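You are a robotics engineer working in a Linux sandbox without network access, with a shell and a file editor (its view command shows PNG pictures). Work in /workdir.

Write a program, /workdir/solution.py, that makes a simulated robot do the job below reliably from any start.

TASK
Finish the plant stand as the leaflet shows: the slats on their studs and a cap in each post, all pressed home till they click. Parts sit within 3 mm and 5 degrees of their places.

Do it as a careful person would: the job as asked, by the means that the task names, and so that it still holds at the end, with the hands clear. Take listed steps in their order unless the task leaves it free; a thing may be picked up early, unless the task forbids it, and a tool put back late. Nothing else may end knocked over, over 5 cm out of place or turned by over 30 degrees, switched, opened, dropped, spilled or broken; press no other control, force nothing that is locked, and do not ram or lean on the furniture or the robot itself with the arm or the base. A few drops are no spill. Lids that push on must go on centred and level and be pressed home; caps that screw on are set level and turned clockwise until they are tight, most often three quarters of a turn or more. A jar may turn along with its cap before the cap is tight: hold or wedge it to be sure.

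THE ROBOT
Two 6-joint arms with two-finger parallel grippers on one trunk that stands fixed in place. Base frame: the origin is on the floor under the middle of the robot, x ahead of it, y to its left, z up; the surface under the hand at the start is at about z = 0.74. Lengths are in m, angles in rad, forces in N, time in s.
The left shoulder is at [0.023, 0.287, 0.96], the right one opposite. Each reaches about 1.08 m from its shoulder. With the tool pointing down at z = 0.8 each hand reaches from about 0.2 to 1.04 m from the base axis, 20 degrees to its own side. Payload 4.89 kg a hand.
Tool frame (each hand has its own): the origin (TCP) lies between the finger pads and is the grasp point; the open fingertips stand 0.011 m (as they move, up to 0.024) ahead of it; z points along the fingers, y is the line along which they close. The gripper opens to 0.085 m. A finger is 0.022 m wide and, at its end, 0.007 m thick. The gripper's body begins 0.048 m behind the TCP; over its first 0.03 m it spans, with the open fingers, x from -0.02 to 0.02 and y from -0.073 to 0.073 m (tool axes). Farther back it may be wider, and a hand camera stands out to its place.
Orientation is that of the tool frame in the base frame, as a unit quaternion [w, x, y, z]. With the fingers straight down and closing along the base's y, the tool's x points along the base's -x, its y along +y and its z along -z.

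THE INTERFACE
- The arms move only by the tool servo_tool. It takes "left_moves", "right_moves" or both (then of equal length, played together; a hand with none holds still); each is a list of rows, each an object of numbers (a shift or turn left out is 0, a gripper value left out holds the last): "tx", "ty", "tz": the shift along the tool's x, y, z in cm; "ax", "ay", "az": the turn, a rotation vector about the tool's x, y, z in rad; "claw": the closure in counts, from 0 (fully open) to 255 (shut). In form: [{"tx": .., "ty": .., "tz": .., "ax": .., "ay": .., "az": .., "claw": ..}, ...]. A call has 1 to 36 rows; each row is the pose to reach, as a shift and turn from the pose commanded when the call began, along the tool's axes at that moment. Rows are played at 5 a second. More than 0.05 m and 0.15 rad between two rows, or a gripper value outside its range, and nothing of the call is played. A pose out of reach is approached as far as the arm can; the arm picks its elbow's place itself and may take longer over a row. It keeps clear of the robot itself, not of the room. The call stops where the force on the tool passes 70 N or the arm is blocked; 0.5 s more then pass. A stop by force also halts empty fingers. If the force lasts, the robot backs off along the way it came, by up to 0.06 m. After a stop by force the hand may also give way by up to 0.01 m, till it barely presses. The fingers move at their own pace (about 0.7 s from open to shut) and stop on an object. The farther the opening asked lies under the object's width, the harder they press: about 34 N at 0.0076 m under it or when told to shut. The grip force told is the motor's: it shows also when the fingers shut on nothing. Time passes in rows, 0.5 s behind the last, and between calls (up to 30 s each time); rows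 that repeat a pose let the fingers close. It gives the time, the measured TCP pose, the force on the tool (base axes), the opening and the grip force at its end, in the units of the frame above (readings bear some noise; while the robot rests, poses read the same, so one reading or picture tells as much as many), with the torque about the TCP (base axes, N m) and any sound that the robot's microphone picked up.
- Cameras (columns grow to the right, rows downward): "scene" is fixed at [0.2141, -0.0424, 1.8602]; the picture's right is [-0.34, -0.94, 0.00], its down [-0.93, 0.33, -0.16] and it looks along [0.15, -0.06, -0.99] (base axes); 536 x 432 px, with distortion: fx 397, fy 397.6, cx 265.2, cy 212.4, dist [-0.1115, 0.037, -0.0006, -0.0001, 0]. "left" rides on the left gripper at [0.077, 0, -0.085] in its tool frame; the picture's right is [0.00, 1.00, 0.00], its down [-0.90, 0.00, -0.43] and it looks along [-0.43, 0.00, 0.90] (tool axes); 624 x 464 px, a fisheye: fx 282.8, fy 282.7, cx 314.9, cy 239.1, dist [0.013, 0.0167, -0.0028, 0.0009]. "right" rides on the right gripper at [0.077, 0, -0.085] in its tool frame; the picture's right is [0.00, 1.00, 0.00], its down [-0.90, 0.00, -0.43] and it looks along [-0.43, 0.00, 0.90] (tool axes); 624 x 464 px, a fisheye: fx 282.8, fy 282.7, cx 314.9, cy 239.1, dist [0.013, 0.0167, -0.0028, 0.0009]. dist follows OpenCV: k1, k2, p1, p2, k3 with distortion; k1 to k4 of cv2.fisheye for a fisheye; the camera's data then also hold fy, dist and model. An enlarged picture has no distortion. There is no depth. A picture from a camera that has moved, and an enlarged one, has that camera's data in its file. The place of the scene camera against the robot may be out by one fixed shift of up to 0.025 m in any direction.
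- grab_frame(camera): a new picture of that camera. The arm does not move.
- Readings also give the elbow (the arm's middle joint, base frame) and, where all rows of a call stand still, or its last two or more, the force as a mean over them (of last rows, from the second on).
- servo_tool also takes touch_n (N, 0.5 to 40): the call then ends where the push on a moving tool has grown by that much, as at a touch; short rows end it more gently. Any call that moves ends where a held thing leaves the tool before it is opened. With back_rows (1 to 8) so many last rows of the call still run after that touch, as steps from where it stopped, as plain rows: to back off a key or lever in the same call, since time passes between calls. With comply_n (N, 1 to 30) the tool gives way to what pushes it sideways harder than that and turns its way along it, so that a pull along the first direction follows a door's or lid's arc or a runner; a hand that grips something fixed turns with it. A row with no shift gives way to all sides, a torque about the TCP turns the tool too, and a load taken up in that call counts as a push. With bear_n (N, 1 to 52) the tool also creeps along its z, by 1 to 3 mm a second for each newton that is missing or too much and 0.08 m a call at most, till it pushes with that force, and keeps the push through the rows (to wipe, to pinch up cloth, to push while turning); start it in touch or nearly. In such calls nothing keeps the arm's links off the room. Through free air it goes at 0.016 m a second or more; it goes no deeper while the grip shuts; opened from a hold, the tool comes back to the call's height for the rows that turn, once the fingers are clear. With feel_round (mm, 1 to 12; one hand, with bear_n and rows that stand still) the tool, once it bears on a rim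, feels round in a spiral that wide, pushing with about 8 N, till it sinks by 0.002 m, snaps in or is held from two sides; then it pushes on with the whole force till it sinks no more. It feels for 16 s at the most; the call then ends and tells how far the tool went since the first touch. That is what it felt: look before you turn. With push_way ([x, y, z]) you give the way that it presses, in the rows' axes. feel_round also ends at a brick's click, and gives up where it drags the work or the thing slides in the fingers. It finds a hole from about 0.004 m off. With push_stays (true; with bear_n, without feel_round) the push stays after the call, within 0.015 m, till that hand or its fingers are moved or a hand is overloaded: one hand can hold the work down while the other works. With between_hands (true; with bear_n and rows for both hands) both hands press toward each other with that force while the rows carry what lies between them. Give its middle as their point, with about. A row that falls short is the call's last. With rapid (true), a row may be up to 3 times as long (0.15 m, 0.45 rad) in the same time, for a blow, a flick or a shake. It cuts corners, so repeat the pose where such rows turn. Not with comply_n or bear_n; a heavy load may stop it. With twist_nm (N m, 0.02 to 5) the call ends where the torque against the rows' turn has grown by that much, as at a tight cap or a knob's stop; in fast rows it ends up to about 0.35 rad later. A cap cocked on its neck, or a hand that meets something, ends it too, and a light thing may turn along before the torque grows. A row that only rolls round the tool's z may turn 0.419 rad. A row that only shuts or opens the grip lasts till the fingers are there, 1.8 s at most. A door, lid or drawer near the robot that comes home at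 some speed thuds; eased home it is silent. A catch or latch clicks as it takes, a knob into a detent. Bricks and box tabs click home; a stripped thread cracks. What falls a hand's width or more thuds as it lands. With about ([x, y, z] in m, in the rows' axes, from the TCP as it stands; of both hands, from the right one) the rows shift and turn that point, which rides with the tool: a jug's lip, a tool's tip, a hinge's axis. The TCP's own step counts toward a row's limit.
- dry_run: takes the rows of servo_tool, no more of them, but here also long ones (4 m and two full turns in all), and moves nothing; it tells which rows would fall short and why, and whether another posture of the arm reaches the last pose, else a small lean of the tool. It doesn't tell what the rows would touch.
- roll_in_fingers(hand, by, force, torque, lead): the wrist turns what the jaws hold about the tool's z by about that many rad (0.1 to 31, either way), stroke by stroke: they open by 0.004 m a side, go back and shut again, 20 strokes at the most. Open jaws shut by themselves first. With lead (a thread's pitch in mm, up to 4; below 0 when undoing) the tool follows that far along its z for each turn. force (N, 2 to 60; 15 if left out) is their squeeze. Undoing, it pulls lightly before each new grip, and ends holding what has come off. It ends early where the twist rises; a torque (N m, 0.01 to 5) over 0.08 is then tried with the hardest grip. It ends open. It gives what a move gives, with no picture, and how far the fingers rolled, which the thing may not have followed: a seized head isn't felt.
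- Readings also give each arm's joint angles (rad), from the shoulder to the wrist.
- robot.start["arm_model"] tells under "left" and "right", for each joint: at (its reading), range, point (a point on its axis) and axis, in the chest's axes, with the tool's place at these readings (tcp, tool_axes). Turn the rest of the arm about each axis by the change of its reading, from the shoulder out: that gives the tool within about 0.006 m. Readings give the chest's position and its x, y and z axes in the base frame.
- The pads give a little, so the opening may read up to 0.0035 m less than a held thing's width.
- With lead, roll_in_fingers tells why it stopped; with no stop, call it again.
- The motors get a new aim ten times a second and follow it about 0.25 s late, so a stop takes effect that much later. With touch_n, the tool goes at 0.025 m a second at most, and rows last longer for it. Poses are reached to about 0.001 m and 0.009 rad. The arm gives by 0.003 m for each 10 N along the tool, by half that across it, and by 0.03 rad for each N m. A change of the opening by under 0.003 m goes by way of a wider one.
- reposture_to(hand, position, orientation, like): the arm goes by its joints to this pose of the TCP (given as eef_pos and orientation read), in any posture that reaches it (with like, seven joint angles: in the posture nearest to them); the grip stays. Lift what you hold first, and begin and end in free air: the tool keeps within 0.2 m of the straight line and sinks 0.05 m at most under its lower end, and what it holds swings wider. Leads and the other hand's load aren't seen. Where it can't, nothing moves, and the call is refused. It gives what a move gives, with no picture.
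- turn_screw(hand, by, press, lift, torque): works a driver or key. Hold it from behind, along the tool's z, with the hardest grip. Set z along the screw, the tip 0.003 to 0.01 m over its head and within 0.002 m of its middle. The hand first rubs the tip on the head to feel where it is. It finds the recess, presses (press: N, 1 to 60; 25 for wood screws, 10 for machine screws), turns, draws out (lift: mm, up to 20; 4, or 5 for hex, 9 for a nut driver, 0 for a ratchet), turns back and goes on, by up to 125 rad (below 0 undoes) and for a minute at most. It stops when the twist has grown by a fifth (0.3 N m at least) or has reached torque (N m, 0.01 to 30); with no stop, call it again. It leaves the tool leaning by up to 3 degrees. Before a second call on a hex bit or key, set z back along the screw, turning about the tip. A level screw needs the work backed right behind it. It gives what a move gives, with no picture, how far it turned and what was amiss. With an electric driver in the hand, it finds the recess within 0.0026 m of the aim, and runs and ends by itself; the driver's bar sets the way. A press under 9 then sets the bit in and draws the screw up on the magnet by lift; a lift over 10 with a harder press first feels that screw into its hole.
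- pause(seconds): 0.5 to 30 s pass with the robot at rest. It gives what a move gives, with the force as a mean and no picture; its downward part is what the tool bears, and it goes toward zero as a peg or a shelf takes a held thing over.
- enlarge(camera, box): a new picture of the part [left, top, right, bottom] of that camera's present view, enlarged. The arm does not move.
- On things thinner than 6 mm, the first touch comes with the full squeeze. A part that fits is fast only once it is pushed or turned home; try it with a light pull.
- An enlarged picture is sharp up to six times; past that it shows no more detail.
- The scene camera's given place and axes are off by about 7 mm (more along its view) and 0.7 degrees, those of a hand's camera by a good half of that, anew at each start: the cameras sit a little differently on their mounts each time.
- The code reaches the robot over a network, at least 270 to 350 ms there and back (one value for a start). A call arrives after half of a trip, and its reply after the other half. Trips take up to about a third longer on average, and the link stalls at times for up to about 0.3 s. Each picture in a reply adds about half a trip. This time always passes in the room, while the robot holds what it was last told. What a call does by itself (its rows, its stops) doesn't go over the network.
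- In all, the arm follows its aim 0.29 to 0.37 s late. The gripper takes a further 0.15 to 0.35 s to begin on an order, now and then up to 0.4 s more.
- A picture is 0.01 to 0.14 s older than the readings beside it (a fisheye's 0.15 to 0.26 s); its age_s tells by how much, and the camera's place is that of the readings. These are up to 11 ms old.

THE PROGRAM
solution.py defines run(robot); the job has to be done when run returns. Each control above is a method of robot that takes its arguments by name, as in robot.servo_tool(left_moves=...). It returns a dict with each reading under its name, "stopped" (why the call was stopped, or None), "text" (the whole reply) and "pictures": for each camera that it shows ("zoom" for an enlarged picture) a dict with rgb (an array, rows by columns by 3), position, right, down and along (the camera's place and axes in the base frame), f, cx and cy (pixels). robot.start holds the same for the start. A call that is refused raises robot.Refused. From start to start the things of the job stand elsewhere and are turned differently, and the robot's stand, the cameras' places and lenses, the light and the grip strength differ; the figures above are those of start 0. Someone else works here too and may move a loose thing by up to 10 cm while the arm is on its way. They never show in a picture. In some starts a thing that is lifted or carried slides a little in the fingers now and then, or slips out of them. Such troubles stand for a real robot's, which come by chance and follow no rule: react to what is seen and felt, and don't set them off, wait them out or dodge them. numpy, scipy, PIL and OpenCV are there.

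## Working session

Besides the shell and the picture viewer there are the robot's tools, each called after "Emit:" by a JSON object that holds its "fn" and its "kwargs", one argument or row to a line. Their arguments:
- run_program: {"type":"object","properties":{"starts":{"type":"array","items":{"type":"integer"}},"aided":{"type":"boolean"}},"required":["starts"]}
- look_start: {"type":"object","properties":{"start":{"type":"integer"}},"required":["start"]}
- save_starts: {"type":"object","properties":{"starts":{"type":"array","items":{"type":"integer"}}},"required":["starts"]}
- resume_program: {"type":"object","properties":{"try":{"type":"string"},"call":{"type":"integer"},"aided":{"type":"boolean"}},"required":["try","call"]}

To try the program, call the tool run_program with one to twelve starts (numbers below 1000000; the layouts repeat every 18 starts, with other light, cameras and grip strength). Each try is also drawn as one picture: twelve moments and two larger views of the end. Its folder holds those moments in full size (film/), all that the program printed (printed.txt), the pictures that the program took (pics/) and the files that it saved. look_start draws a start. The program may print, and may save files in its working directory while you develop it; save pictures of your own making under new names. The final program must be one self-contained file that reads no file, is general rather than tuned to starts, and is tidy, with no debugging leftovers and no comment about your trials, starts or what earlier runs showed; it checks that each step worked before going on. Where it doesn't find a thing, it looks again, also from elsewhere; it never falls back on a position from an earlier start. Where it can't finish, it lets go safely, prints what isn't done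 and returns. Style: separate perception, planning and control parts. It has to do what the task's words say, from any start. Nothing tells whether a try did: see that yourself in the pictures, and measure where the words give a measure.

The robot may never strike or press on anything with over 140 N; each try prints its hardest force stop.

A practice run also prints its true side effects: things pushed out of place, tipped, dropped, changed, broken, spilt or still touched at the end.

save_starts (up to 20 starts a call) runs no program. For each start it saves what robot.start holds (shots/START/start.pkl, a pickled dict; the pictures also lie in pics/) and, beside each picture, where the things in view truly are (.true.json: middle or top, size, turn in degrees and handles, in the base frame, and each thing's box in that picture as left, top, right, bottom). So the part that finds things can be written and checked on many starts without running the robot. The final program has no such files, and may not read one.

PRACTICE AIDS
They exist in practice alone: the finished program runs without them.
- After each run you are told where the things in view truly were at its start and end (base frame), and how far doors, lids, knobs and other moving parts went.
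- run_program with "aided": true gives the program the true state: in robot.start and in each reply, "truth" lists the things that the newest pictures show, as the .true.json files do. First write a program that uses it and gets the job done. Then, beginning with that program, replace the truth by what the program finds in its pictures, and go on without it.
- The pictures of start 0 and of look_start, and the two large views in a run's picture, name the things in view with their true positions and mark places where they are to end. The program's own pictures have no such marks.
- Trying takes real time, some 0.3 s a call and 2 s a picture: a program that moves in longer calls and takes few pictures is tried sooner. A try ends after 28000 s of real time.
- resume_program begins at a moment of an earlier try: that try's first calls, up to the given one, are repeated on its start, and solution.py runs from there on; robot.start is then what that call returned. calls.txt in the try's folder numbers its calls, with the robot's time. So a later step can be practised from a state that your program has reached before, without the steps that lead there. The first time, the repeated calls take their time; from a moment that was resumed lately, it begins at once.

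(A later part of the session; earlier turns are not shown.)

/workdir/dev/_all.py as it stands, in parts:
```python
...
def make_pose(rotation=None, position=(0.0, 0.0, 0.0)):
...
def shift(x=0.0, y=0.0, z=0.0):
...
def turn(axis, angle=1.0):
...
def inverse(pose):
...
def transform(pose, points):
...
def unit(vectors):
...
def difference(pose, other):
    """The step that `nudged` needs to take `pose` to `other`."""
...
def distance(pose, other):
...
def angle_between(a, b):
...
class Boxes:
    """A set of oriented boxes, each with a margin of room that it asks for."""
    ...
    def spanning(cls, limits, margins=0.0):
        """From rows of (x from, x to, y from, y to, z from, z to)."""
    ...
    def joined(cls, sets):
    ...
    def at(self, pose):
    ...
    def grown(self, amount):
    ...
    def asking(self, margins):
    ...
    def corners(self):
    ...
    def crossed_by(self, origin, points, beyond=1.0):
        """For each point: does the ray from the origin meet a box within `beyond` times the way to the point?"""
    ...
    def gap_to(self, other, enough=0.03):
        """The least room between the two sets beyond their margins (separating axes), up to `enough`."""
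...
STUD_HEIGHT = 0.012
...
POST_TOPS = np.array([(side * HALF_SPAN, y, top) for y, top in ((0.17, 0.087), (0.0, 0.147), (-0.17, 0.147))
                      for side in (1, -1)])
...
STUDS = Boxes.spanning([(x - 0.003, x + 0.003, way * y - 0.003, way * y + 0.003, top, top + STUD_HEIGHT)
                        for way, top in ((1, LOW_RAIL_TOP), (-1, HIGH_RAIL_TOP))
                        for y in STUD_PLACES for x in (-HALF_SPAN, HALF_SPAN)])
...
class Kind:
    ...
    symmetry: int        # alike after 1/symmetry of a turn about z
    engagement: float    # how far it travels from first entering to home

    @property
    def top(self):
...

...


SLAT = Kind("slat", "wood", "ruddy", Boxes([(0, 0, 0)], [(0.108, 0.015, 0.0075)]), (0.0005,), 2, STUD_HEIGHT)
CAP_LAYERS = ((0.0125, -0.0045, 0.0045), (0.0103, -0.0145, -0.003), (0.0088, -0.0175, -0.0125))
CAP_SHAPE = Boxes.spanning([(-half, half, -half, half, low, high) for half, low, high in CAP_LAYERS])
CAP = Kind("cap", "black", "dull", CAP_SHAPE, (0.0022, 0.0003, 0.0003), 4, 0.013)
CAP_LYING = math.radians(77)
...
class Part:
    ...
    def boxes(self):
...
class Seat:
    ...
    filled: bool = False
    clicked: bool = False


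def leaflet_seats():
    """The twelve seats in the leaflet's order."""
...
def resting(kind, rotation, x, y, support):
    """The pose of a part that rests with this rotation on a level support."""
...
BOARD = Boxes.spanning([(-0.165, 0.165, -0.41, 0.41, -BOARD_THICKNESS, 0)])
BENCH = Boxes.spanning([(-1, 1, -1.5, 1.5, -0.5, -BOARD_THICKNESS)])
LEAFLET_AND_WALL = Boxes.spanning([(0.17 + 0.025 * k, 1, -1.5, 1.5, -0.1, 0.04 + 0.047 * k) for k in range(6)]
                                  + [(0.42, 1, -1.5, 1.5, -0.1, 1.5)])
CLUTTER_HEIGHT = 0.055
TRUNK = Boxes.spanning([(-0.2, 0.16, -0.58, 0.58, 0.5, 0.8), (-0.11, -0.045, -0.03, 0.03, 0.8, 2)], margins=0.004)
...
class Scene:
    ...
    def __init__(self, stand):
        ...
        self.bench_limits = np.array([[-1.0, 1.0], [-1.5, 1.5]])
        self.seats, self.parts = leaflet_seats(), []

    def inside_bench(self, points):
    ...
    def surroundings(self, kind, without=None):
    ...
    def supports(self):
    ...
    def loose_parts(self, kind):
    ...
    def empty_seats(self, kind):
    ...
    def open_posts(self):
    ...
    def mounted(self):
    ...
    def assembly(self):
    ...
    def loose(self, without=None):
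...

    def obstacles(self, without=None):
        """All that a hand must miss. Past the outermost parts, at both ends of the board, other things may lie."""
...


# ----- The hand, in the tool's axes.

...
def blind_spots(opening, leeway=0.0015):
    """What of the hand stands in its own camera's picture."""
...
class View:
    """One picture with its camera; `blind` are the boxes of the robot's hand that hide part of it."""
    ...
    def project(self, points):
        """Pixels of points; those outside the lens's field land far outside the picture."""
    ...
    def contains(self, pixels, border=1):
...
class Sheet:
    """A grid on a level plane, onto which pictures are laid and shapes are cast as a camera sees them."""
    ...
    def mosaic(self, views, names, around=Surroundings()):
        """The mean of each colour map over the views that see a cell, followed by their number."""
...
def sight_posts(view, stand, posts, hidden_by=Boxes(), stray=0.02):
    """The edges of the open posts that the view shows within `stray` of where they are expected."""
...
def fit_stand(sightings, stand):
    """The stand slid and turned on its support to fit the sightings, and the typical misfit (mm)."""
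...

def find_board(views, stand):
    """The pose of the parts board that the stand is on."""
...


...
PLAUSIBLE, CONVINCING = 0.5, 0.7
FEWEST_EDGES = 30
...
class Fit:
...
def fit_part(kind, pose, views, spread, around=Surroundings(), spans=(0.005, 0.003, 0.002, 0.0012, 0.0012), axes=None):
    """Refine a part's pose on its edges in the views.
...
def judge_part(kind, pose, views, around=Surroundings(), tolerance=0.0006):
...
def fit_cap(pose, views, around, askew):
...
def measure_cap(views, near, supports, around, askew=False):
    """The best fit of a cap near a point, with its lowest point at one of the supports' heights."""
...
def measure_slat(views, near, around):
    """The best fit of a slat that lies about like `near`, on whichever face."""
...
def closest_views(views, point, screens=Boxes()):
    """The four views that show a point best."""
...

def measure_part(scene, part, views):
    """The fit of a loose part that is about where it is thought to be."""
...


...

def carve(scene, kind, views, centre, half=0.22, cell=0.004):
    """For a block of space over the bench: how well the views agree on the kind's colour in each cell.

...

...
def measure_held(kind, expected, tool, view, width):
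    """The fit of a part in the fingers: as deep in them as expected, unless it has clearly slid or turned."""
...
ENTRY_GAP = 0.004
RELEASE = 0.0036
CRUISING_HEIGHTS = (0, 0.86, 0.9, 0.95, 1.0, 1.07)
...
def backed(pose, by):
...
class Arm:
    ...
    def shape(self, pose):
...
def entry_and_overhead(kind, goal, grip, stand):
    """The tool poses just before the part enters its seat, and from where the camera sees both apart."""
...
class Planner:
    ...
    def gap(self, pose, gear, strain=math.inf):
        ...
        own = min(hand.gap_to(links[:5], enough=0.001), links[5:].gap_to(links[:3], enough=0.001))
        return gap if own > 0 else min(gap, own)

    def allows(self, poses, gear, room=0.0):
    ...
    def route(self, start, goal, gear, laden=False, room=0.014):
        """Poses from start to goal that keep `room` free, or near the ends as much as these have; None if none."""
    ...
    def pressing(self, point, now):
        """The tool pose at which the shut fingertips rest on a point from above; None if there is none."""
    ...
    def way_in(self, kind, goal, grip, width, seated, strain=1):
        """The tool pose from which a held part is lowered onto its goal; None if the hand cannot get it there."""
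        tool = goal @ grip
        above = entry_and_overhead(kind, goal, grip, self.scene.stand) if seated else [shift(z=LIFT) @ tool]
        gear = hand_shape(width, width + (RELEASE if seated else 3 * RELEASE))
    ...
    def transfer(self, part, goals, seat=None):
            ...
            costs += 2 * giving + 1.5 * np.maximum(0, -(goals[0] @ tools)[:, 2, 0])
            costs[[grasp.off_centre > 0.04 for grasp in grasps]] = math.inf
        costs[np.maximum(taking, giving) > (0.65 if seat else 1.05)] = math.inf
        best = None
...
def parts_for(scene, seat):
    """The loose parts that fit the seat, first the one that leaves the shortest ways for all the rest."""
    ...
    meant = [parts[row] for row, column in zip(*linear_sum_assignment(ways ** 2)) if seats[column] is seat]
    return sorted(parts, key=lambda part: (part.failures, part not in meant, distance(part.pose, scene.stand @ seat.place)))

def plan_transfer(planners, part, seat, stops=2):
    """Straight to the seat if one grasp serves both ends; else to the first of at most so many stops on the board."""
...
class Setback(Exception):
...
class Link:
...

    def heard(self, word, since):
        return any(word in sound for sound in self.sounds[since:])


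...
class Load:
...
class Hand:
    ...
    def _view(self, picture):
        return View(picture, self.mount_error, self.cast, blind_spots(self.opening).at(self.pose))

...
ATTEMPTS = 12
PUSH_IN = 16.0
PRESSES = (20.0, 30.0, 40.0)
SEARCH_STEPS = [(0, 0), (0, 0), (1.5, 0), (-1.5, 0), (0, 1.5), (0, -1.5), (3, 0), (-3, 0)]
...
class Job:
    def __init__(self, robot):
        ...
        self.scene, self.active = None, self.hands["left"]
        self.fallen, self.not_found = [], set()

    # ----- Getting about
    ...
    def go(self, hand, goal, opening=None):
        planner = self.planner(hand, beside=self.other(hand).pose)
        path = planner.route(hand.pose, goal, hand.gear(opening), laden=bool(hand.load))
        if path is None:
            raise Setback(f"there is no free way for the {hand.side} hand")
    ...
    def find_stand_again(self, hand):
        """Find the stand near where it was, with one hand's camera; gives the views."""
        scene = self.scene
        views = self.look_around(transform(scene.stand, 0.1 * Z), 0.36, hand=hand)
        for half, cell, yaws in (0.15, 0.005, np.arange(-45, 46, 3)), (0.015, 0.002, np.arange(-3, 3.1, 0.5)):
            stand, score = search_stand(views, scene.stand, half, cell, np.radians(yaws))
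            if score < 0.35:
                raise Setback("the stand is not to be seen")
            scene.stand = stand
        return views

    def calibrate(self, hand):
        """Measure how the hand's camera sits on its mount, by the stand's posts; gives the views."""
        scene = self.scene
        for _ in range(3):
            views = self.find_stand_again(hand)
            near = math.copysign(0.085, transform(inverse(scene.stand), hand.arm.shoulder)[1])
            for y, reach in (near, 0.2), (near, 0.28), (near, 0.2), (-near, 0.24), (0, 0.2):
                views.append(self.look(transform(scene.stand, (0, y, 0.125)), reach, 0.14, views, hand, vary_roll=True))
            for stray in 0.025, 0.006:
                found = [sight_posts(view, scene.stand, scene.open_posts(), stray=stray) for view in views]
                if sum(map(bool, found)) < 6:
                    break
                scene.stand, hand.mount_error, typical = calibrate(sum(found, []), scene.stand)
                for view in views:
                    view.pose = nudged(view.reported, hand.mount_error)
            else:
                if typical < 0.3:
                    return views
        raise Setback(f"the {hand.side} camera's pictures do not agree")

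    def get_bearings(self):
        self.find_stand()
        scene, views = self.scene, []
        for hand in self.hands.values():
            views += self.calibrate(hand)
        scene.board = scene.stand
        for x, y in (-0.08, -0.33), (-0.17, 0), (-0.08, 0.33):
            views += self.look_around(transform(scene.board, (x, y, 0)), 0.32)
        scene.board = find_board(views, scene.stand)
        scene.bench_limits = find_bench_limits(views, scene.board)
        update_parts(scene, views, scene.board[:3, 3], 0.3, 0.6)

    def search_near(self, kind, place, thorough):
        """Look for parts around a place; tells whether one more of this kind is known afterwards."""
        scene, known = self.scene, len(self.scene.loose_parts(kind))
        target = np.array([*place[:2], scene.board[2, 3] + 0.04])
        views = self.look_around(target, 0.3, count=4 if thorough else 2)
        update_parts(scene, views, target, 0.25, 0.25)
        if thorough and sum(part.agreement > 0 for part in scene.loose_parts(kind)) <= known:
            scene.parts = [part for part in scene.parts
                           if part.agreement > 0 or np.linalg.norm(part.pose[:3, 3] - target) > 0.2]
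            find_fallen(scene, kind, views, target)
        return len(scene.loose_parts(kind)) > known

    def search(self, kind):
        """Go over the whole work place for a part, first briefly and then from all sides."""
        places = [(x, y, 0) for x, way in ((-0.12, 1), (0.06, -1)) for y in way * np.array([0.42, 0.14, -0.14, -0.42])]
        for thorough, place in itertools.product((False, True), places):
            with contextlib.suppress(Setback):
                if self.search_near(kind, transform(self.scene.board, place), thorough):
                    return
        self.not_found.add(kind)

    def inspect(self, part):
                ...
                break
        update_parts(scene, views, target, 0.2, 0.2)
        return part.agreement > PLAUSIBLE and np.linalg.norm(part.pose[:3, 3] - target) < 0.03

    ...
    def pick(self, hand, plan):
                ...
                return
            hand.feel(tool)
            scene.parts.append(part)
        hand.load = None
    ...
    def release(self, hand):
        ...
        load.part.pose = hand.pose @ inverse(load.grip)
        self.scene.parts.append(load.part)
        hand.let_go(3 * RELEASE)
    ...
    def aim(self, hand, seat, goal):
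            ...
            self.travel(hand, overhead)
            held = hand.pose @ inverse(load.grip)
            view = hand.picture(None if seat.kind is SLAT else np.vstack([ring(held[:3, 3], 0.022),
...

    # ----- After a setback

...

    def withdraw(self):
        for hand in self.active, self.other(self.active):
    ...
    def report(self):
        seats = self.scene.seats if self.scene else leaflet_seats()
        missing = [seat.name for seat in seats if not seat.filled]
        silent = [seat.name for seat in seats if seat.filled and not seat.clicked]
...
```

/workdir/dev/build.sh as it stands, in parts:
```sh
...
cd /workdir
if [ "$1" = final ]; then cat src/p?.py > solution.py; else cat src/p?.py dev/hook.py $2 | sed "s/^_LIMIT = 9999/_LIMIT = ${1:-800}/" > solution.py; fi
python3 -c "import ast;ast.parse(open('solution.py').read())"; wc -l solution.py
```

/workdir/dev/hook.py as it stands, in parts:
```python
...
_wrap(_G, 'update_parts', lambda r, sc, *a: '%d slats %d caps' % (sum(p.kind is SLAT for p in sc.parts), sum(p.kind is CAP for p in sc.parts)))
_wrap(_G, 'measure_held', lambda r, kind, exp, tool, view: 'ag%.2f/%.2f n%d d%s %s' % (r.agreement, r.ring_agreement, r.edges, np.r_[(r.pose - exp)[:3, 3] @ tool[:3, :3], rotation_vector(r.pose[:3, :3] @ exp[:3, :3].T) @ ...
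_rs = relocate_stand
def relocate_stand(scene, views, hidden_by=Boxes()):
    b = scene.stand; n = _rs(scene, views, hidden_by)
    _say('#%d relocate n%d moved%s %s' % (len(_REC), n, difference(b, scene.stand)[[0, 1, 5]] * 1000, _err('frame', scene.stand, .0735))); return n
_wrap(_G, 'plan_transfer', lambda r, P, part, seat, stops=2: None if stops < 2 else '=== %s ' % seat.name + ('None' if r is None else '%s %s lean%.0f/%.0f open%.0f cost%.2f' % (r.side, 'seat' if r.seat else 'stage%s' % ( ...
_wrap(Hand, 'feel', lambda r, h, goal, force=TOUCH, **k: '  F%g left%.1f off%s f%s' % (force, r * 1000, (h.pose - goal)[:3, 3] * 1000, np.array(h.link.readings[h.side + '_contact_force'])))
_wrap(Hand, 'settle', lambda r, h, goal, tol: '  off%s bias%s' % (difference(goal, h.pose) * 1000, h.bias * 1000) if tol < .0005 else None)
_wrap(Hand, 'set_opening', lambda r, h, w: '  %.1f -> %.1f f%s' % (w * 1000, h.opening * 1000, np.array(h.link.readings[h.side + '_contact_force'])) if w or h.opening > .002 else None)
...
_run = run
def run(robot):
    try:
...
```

```bash
cd /workdir; python3 - <<'EOF'
def sub(f,old,new):
    s=open(f).read(); assert s.count(old)==1,(f,old,s.count(old)); open(f,'w').write(s.replace(old,new))
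def between(f,a,b,new):
    s=open(f).read(); i=s.index(a); j=s.index(b,i) if b else len(s); open(f,'w').write(s[:i]+new+s[j:])
P1,P2,P3,P4,P5=[f'src/p{i}.py' for i in range(1,6)]
# ---- shapes
sub(P1,'''    engagement: float    # how far it travels from first entering to home
''','''    engagement: float    # how far it travels from first entering to home
    let_go_at: float     # how far short of home the fingers leave it, to stay clear of its neighbours
''')
sub(P1,'''(0.0005,), 2, STUD_HEIGHT)''','''(0.0005,), 2, STUD_HEIGHT, 0.007)''')
sub(P1,'''4, 0.013)''','''4, 0.013, 0.0)''')
sub(P1,'''    clicked: bool = False
''','''    pressed: bool = False
    clicked: bool = False
    attempts: int = 0
''')
sub(P1,'''        self.seats, self.parts = leaflet_seats(), []
''','''        self.clear_stretch = np.array([-0.49, 0.49])
        self.seats, self.parts = leaflet_seats(), []
''')
between(P1,'    def obstacles(self','# ----- The hand','''    def add(self, part):
        """Take in a loose part. The bench is taken to be clear of other things as far out as parts have lain."""
        self.parts.append(part)
        if part.agreement > 0:
            along = transform(inverse(self.board), part.boxes().corners())[..., 1].ravel()
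            places = [*self.clear_stretch, *along - 0.05, *along + 0.05]
            self.clear_stretch = np.array([min(places), max(places)])

    def obstacles(self, without=None):
        """All that a hand must miss."""
        ends = zip((self.bench_limits[1, 0], self.clear_stretch[1]), (self.clear_stretch[0], self.bench_limits[1, 1]))
        clutter = Boxes.spanning([(-0.25, 1, near, far, -0.1, CLUTTER_HEIGHT) for near, far in ends if near < far])
        room = (BOARD.grown((0.003, 0.003, 0)) + BENCH).asking(0.001) + LEAFLET_AND_WALL + clutter
        return Boxes.joined([room.at(self.board), TRUNK, self.assembly(), STUDS.at(self.stand), self.loose(without)])


''')
# ---- perception
between(P2,'def relocate_stand','def find_board','''def relocate_stand(scene, views, trusted=0.012):
    """Correct the stand's pose by the open posts in the views, if they show it. One post is `trusted` only so far."""
    sightings = [sighting for view in views for sighting in
                 sight_posts(view, scene.stand, scene.open_posts(), scene.mounted(), stray=0.012)]
    if not sightings:
        return False
    stand, typical = fit_stand(sightings, scene.stand)
    if typical > 0.4 or (len({sighting.post for sighting in sightings}) < 2 and distance(stand, scene.stand) > trusted):
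        return False
    scene.stand = stand
    return True


''')
between(P2,'def measure_part','def carve','''def laid_flat(pose, supports):
    """The pose nearest to this one in which a slat lies on a face on one of the supports."""
    up = max((way * pose[:3, index] for index in (1, 2) for way in (1, -1)), key=lambda axis: axis[2])
    rotation = turn(unit(np.cross(up, Z)), angle_between(up, Z)) @ make_pose(pose[:3, :3])
    return min((resting(SLAT, rotation, *pose[:2, 3], support) for support in supports),
               key=lambda flat: distance(flat, pose))


def measure_part(scene, part, views):
    """The fit of a loose part that is about where it is thought to be: lying level, unless it clearly does not."""
    around, point = scene.surroundings(part.kind, without=part), part.boxes().centres.mean(0)
    views = closest_views(views, point, around.screens)
    if not views:
        return Fit(part.pose)
    if part.kind is SLAT:
        askew = measure_slat(views, part.pose, around)
        level = fit_part(SLAT, laid_flat(askew.pose, scene.supports()), views, [0.004, 0.004, 0.0003, 0.001, 0.001, 0.1],
                         around, (0.002, 0.0012, 0.0012), axes=np.eye(3))
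        return level if level.agreement > 0.8 * askew.agreement else askew
    level, askew = measure_cap(views, point, scene.supports(), around), fit_cap(part.pose, views, around, askew=True)
    return level if level.agreement > 0.65 * askew.agreement else askew


def admit(scene, part):
    """Add a newly seen part to the scene, unless something else takes up its place."""
    if part.boxes().gap_to(scene.loose() + scene.assembly() + TRUNK + LEAFLET_AND_WALL.at(scene.board)) > -0.006:
        scene.add(part)


def update_parts(scene, views, centre, half_x, half_y):
    """In a region of the bench: measure the known parts anew, forget those that are gone and add new ones."""
    sheet = Sheet(make_pose(scene.board[:3, :3], (*centre[:2], scene.board[2, 3] + 0.006)), half_x, half_y, 0.002)
    for part in sorted(scene.parts, key=lambda part: distance(part.pose, sheet.pose)):
        if (np.abs(transform(inverse(sheet.pose), part.pose[:3, 3])[:2]) < (half_x, half_y)).all():
            fit = measure_part(scene, part, views)
            if fit.agreement > PLAUSIBLE:
                scene.parts.remove(part)
                part.pose, part.agreement = fit.pose, fit.agreement
                scene.add(part)
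            elif judge_part(part.kind, part.pose, views, scene.surroundings(part.kind, part)).edges >= FEWEST_EDGES:
                scene.parts.remove(part)
    for kind, spot in (SLAT, spot_slats), (CAP, spot_caps):
        around = scene.surroundings(kind)
        around.screens = around.screens.grown(0.004)
        for score, pose in spot(sheet, *sheet.mosaic(views, [kind.colour], around)):
            part = Part(kind, resting(kind, make_pose(pose[:3, :3]), *pose[:2, 3], scene.board[2, 3]))
            if part.boxes().gap_to(scene.loose()) > -0.016:
                fit = measure_part(scene, part, views)
                if fit.agreement > PLAUSIBLE:
                    admit(scene, Part(kind, fit.pose, fit.agreement))
                elif score > 0.7:
                    admit(scene, part)


def has_dropped_in(scene, seat, views):
    """Whether the views show a part in a seat that is thought to be empty."""
    pose = shift(z=0.002) @ scene.stand @ seat.place
    fit = fit_part(seat.kind, pose, closest_views(views, pose[:3, 3]), [0.0005, 0.0005, 0.002, 0.02, 0.02, 0.005],
                   scene.surroundings(seat.kind), (0.003, 0.002, 0.0012, 0.0012))
    return fit.agreement > PLAUSIBLE and distance(fit.pose, pose) < 0.005


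''')
# ---- planning
sub(P3,'RELEASE = 0.0036','RELEASE = 0.0044')
sub(P3,'''        return gap if own > 0 else min(gap, own)
''','''        return gap if own > (0 if strain <= 1 else -0.004) else min(gap, own)
''')
sub(P3,'''        tool = goal @ grip
        above =''','''        tool = shift(z=seated * kind.let_go_at) @ goal @ grip
        above =''')
sub(P3,'''            costs[[grasp.off_centre > 0.04 for grasp in grasps]] = math.inf
''','''            costs += [1.5 * (inverse(grasp.tool)[0, 3] > 0.015) for grasp in grasps]
            costs[[grasp.off_centre > 0.04 for grasp in grasps]] = math.inf
''')
sub(P3,'''    return sorted(parts, key=lambda part: (part.failures, part not in meant, distance(part.pose, scene.stand @ seat.place)))''',
'''    return sorted(parts, key=lambda part: (part.failures, part.agreement == 0, part not in meant,
                                           distance(part.pose, scene.stand @ seat.place)))''')
# ---- control
sub(P4,'''    def heard(self, word, since):
        return any(word in sound for sound in self.sounds[since:])
''','''    def count(self, word):
        return sum(sound.count(word) for sound in self.sounds)
''')
sub(P4,'''        return View(picture, self.mount_error, self.cast, blind_spots(self.opening).at(self.pose))''',
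'''        blind = blind_spots(self.opening) + (self.load.boxes().grown(0.0015) if self.load else Boxes())
        return View(picture, self.mount_error, self.cast, blind.at(self.pose))''')
# ---- job
sub(P5,'''        self.fallen, self.not_found = [], set()
''','''        self.fallen, self.not_found, self.stand_in_doubt, self.pops = [], set(), False, 0
''')
sub(P5,'''        path = planner.route(hand.pose, goal, hand.gear(opening), laden=bool(hand.load))
''','''        paths = (planner.route(hand.pose, goal, hand.gear(opening), bool(hand.load), room) for room in ROOMS)
        path = next(filter(None, paths), None)
''')
sub(P5,'''PUSH_IN = 16.0
''','''ROOMS = (0.014, 0.007, 0.002)
PUSH_IN = 16.0
''')
sub(P5,'''    def calibrate(self, hand):''','''    def confirm_stand(self, hand, view, trusted):
        """Correct the stand's pose by a picture or, failing that, by enlargements of the posts in it."""
        scene = self.scene
        if relocate_stand(scene, [view], trusted):
            return
        tops = transform(scene.stand, POST_TOPS[scene.open_posts()])
        tops = tops[view.contains(view.project(tops), border=15) & ~view.blind.crossed_by(view.origin, tops)]
        if not relocate_stand(scene, [view] + [hand.picture(ring(top, 0.03)) for top in tops], trusted):
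            self.stand_in_doubt = True
            raise Setback("the stand's posts are not where they were")

    def settle_doubt(self):
        """Find the stand anew, and any part that has got into a seat by itself."""
        scene = self.scene
        views = self.find_stand_again(self.active)
        for post in scene.open_posts()[:3]:
            views += self.look_around(transform(scene.stand, POST_TOPS[post]), 0.2)
        relocate_stand(scene, views[2:])
        for seat in scene.empty_seats(CAP):
            seat.filled = has_dropped_in(scene, seat, views)
        self.stand_in_doubt = False

    def calibrate(self, hand):''')
between(P5,'    def search_near','    def search(self','''    def search_near(self, kind, place, thorough):
        """Look for parts around a place; tells whether one more of this kind is known afterwards."""
        scene = self.scene

        def known():
            return sum(part.agreement > 0 for part in scene.loose_parts(kind)) - len(scene.empty_seats(kind))

        before, target = known(), np.array([*place[:2], scene.board[2, 3] + 0.04])
        views = self.look_around(target, 0.3, count=4 if thorough else 2)
        update_parts(scene, views, target, 0.25, 0.25)
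        for seat in scene.empty_seats(kind) if thorough else ():
            seat.filled = known() <= before and has_dropped_in(scene, seat, views)
        if thorough and known() <= before:
            doubtful = [part for part in scene.parts if part.agreement == 0]
            scene.parts = [part for part in scene.parts if part.agreement > 0]
            find_fallen(scene, kind, views, target)
            for part in doubtful:
                admit(scene, part)
        return known() > before or any(part.agreement == part.failures == 0 for part in scene.loose_parts(kind))

''')
sub(P5,'''        update_parts(scene, views, target, 0.2, 0.2)
        return part.agreement > PLAUSIBLE and np.linalg.norm(part.pose[:3, 3] - target) < 0.03''','''        part.agreement = 0
        update_parts(scene, views, target, 0.2, 0.2)
        return part.agreement > 0 and np.linalg.norm(part.pose[:3, 3] - target) < 0.03''')
sub(P5,'''            hand.feel(tool)
            scene.parts.append(part)''','''            hand.feel(tool)
            scene.add(part)''')
sub(P5,'''        self.scene.parts.append(load.part)''','''        self.scene.add(load.part)''')
between(P5,'''            held = hand.pose @ inverse(load.grip)''','    # ----- After a setback','''            both = load.boxes().at(hand.pose).grown(0.006) + seat.kind.shape.at(home()).grown(0.008)
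            view = hand.picture(None if seat.kind is SLAT else both.corners().reshape(-1, 3))
            fit = measure_held(seat.kind, hand.pose @ inverse(load.grip), hand.pose, view, hand.opening)
            if fit.agreement > 0.45:
                load.grip = inverse(fit.pose) @ hand.pose
            self.confirm_stand(hand, view, trusted=0.0025 if seat.kind is SLAT else 0.012)
            if distance(entry_and_overhead(seat.kind, home(), load.grip, scene.stand)[1], overhead) < 0.012:
                return home()
        raise Setback(f"the seat of {seat.name} cannot be made out")

    def insert(self, hand, seat, goal):
        """Lower the held part onto its studs or push it into its post, and let go."""
        load, kind = hand.load, seat.kind
        for step in SEARCH_STEPS:
            goal = self.aim(hand, seat, goal)
            if self.planner(hand).way_in(kind, shift(z=0.003) @ goal, load.grip, load.width, True, math.inf) is None:
                raise Setback(f"the {kind.name} cannot be set in as it is held")
            aimed = shift(*hand.pose[:3, :2] @ step / 1000 * (1, 1, 0)) @ goal
            entry = entry_and_overhead(kind, aimed, load.grip, self.scene.stand)[0]
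            hand.move(shift(z=0.006) @ entry, step=0.01)
            hand.settle(shift(z=0.003) @ entry, 0.0007 if kind is SLAT else 0.0004)
            snaps, tool = self.link.count("snap"), shift(z=kind.let_go_at) @ aimed @ load.grip
            short = hand.feel(tool, step=0.002)
            if kind is CAP and short < 0.007 and self.link.count("snap") == snaps:
                hand.feel(shift(z=-short - 0.006) @ hand.pose, force=PUSH_IN, step=0.0015)
                short = hand.pose[2, 3] - tool[2, 3]
            seat.clicked = self.link.count("snap") > snaps
            if seat.clicked or short < 0.5 * (kind.engagement - kind.let_go_at):
                hand.let_go(RELEASE)
                seat.filled = True
                hand.move(shift(z=0.016) @ backed(hand.pose, 0.008), step=0.005)
                return
            overlong = short + kind.let_go_at - kind.engagement
            if 0.0015 < overlong < 0.008:
                load.grip = inverse(goal) @ shift(z=overlong) @ goal @ load.grip
            hand.move(shift(z=max(0.005, 0.005 - overlong)) @ hand.pose, step=0.004)
        raise Setback(f"{seat.name} does not go in")

    def press(self, seat):
        """Press a part home with the shut fingertips, harder until it has clicked, and check its height by touch."""
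        top = transform(self.scene.stand @ seat.place, seat.kind.top * Z)
        for hand in self.active, self.other(self.active):
            pose = self.planner(hand).pressing(top, hand.pose)
            if pose is not None:
                break
        else:
            raise Setback(f"{seat.name} cannot be reached to press it")
        self.travel(hand, shift(z=0.02) @ pose, opening=0)
        hand.set_opening(0)
        hand.settle(shift(z=0.02) @ pose, 0.001)
        snaps = self.link.count("snap")
        height = 0.003 + hand.feel(shift(z=0.003) @ pose, step=0.004)
        for force in PRESSES if height < seat.kind.engagement - 0.003 else ():
            hand.feel(shift(z=pose[2, 3] - hand.pose[2, 3] - 0.008 - force / 2000) @ hand.pose, force, step=0.002)
            height = hand.pose[2, 3] - pose[2, 3]
            seat.clicked |= self.link.count("snap") > snaps
            if seat.clicked or height < -0.004:
                break
        hand.move(shift(z=0.02) @ pose, step=0.008)
        if abs(height) > 0.003:
            seat.filled = seat.clicked = False
            self.fallen.append((seat.kind, top))
            raise Setback(f"{seat.name} stands {1000 * height:.0f} mm off its height")
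        seat.pressed = True

''')
between(P5,'''        scene = self.scene
        self.find_what_fell()''','    def withdraw','''        scene = self.scene
        if not scene.loose_parts(seat.kind) and seat.kind not in self.not_found:
            self.search(seat.kind)
        for part in [] if seat.filled else parts_for(scene, seat)[:1]:
            part.failures += 1
            if not self.inspect(part):
                return
            plan = plan_transfer([self.planner(hand, without=part) for hand in self.hands.values()], part, seat)
            if plan is None:
                raise Setback(f"there is no way to take that {part.kind.name}")
            hand = self.hands[plan.side]
            self.pick(hand, plan)
            if plan.seat:
                self.insert(hand, seat, plan.goal)
            else:
                self.put_down(hand, plan.goal)
                part.failures = -1

    def next_seat(self):
        """The first seat that is not done. Once a part has been heard to pop loose, all are pressed again."""
        if self.link.count("pop") > self.pops:
            self.pops = self.link.count("pop")
            for seat in self.scene.seats:
                seat.pressed = False
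        return next((seat for seat in self.scene.seats
                     if not seat.pressed and seat.attempts < ATTEMPTS + 3 * seat.filled), None)

    def finish(self):
        self.get_bearings()
        while seat := self.next_seat():
            seat.attempts += 1
            try:
                if self.stand_in_doubt:
                    self.settle_doubt()
                self.find_what_fell()
                if seat.filled:
                    self.press(seat)
                else:
                    self.advance(seat)
            except Setback as setback:
                print(f"{seat.name}: {setback}")
                self.recover()

''')
between(P5,'''        missing = [seat.name''','def run(','''        faults = {"Not mounted": [seat for seat in seats if not seat.filled],
                  "Mounted, but not pressed home": [seat for seat in seats if seat.filled and not seat.pressed],
                  "Pressed, but not heard to click": [seat for seat in seats if seat.pressed and not seat.clicked]}
        lines = [f"{fault}: {', '.join(seat.name for seat in which)}" for fault, which in faults.items() if which]
        print("\\n".join(lines) or "All slats and caps have clicked home.")


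''')
# ---- hook
s=open('dev/hook.py').read()
s=s.replace("lambda r, kind, exp, tool, view:","lambda r, kind, exp, tool, view, w:")
i=s.index('def relocate_stand'); j=s.index("_wrap(_G, 'plan_transfer'")
s=s[:i]+'''def relocate_stand(scene, views, trusted=0.012):
    b = scene.stand; n = _rs(scene, views, trusted)
    _say('#%d relocate %s moved%s %s' % (len(_REC), n, difference(b, scene.stand)[[0, 1, 5]] * 1000, _err('frame', scene.stand, .0735))); return n
_wrap(_G, 'has_dropped_in', lambda r, sc, seat, V: '%s %s' % (seat.name, r))
'''+s[j:]
s=s.replace("if tol < .0005 else None","if tol < .0008 else None")
open('dev/hook.py','w').write(s)
EOF
dev/build.sh 800; python3 dev/b8.py 012_start6 012_start17 | grep -v ' cap ' 
```

```text
2094 solution.py
start6 58 slat 2 truetilt 0 ag0.99 [-0.7 -0.   0.6] tilt0.0 yaw0.0 
start6 85 slat 2 truetilt 0 ag0.92 [-0.3 -0.1  0.5] tilt0.0 yaw0.1 
start6 129 slat 2 truetilt 0 ag0.91 [-0.8 -0.   0.5] tilt0.0 yaw0.0 
start6 171 slat 2 truetilt 0 ag0.87 [-0.8 -1.1 -0. ] tilt0.0 yaw0.1 
start6 192 slat 2 truetilt 0 ag0.90 [-1.  -0.8 -0.1] tilt0.0 yaw0.4 
start6 220 slat 2 truetilt 0 ag0.91 [-0.6 -1.  -0.2] tilt0.0 yaw0.1 
start6 246 slat 2 truetilt 13 ag0.98 [-0.5 -0.6 -0.3] tilt13.1 yaw13.1 
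start17 62 slat 2 truetilt 0 ag0.80 [ 0.4 -0.2  0.6] tilt0.0 yaw0.0 
start17 68 slat 2 truetilt 0 ag0.87 [ 0.5 -0.2  0.5] tilt0.0 yaw0.0 
start17 92 slat 2 truetilt 0 ag0.88 [0.2 0.1 0.3] tilt0.0 yaw0.0 
start17 114 slat 2 truetilt 0 ag0.84 [0.4 0.4 0.5] tilt0.0 yaw0.4 
start17 181 slat 2 truetilt 0 ag0.86 [0.2 0.6 0.3] tilt0.0 yaw0.0 
start17 223 slat 2 truetilt 0 ag0.95 [0.3 0.9 0.2] tilt0.0 yaw0.4 
start17 255 slat 2 truetilt 0 ag0.80 [0.2 0.8 0.4] tilt0.0 yaw0.0 
start17 299 slat 2 truetilt 0 ag0.89 [ 0.1 -0.3  0.2] tilt0.0 yaw0.1 
start17 326 slat 2 truetilt 0 ag0.87 [ 0.  -0.7  0.5] tilt0.0 yaw0.0 
start17 361 slat 2 truetilt 0 ag0.93 [ 0.3 -0.1  0.5] tilt0.0 yaw0.3 
start17 406 slat 2 truetilt 0 ag0.87 [0.5 1.1 0.2] tilt0.0 yaw0.3 
start17 435 slat 2 truetilt 0 ag0.85 [0.5 0.5 0.2] tilt0.0 yaw0.1 
```

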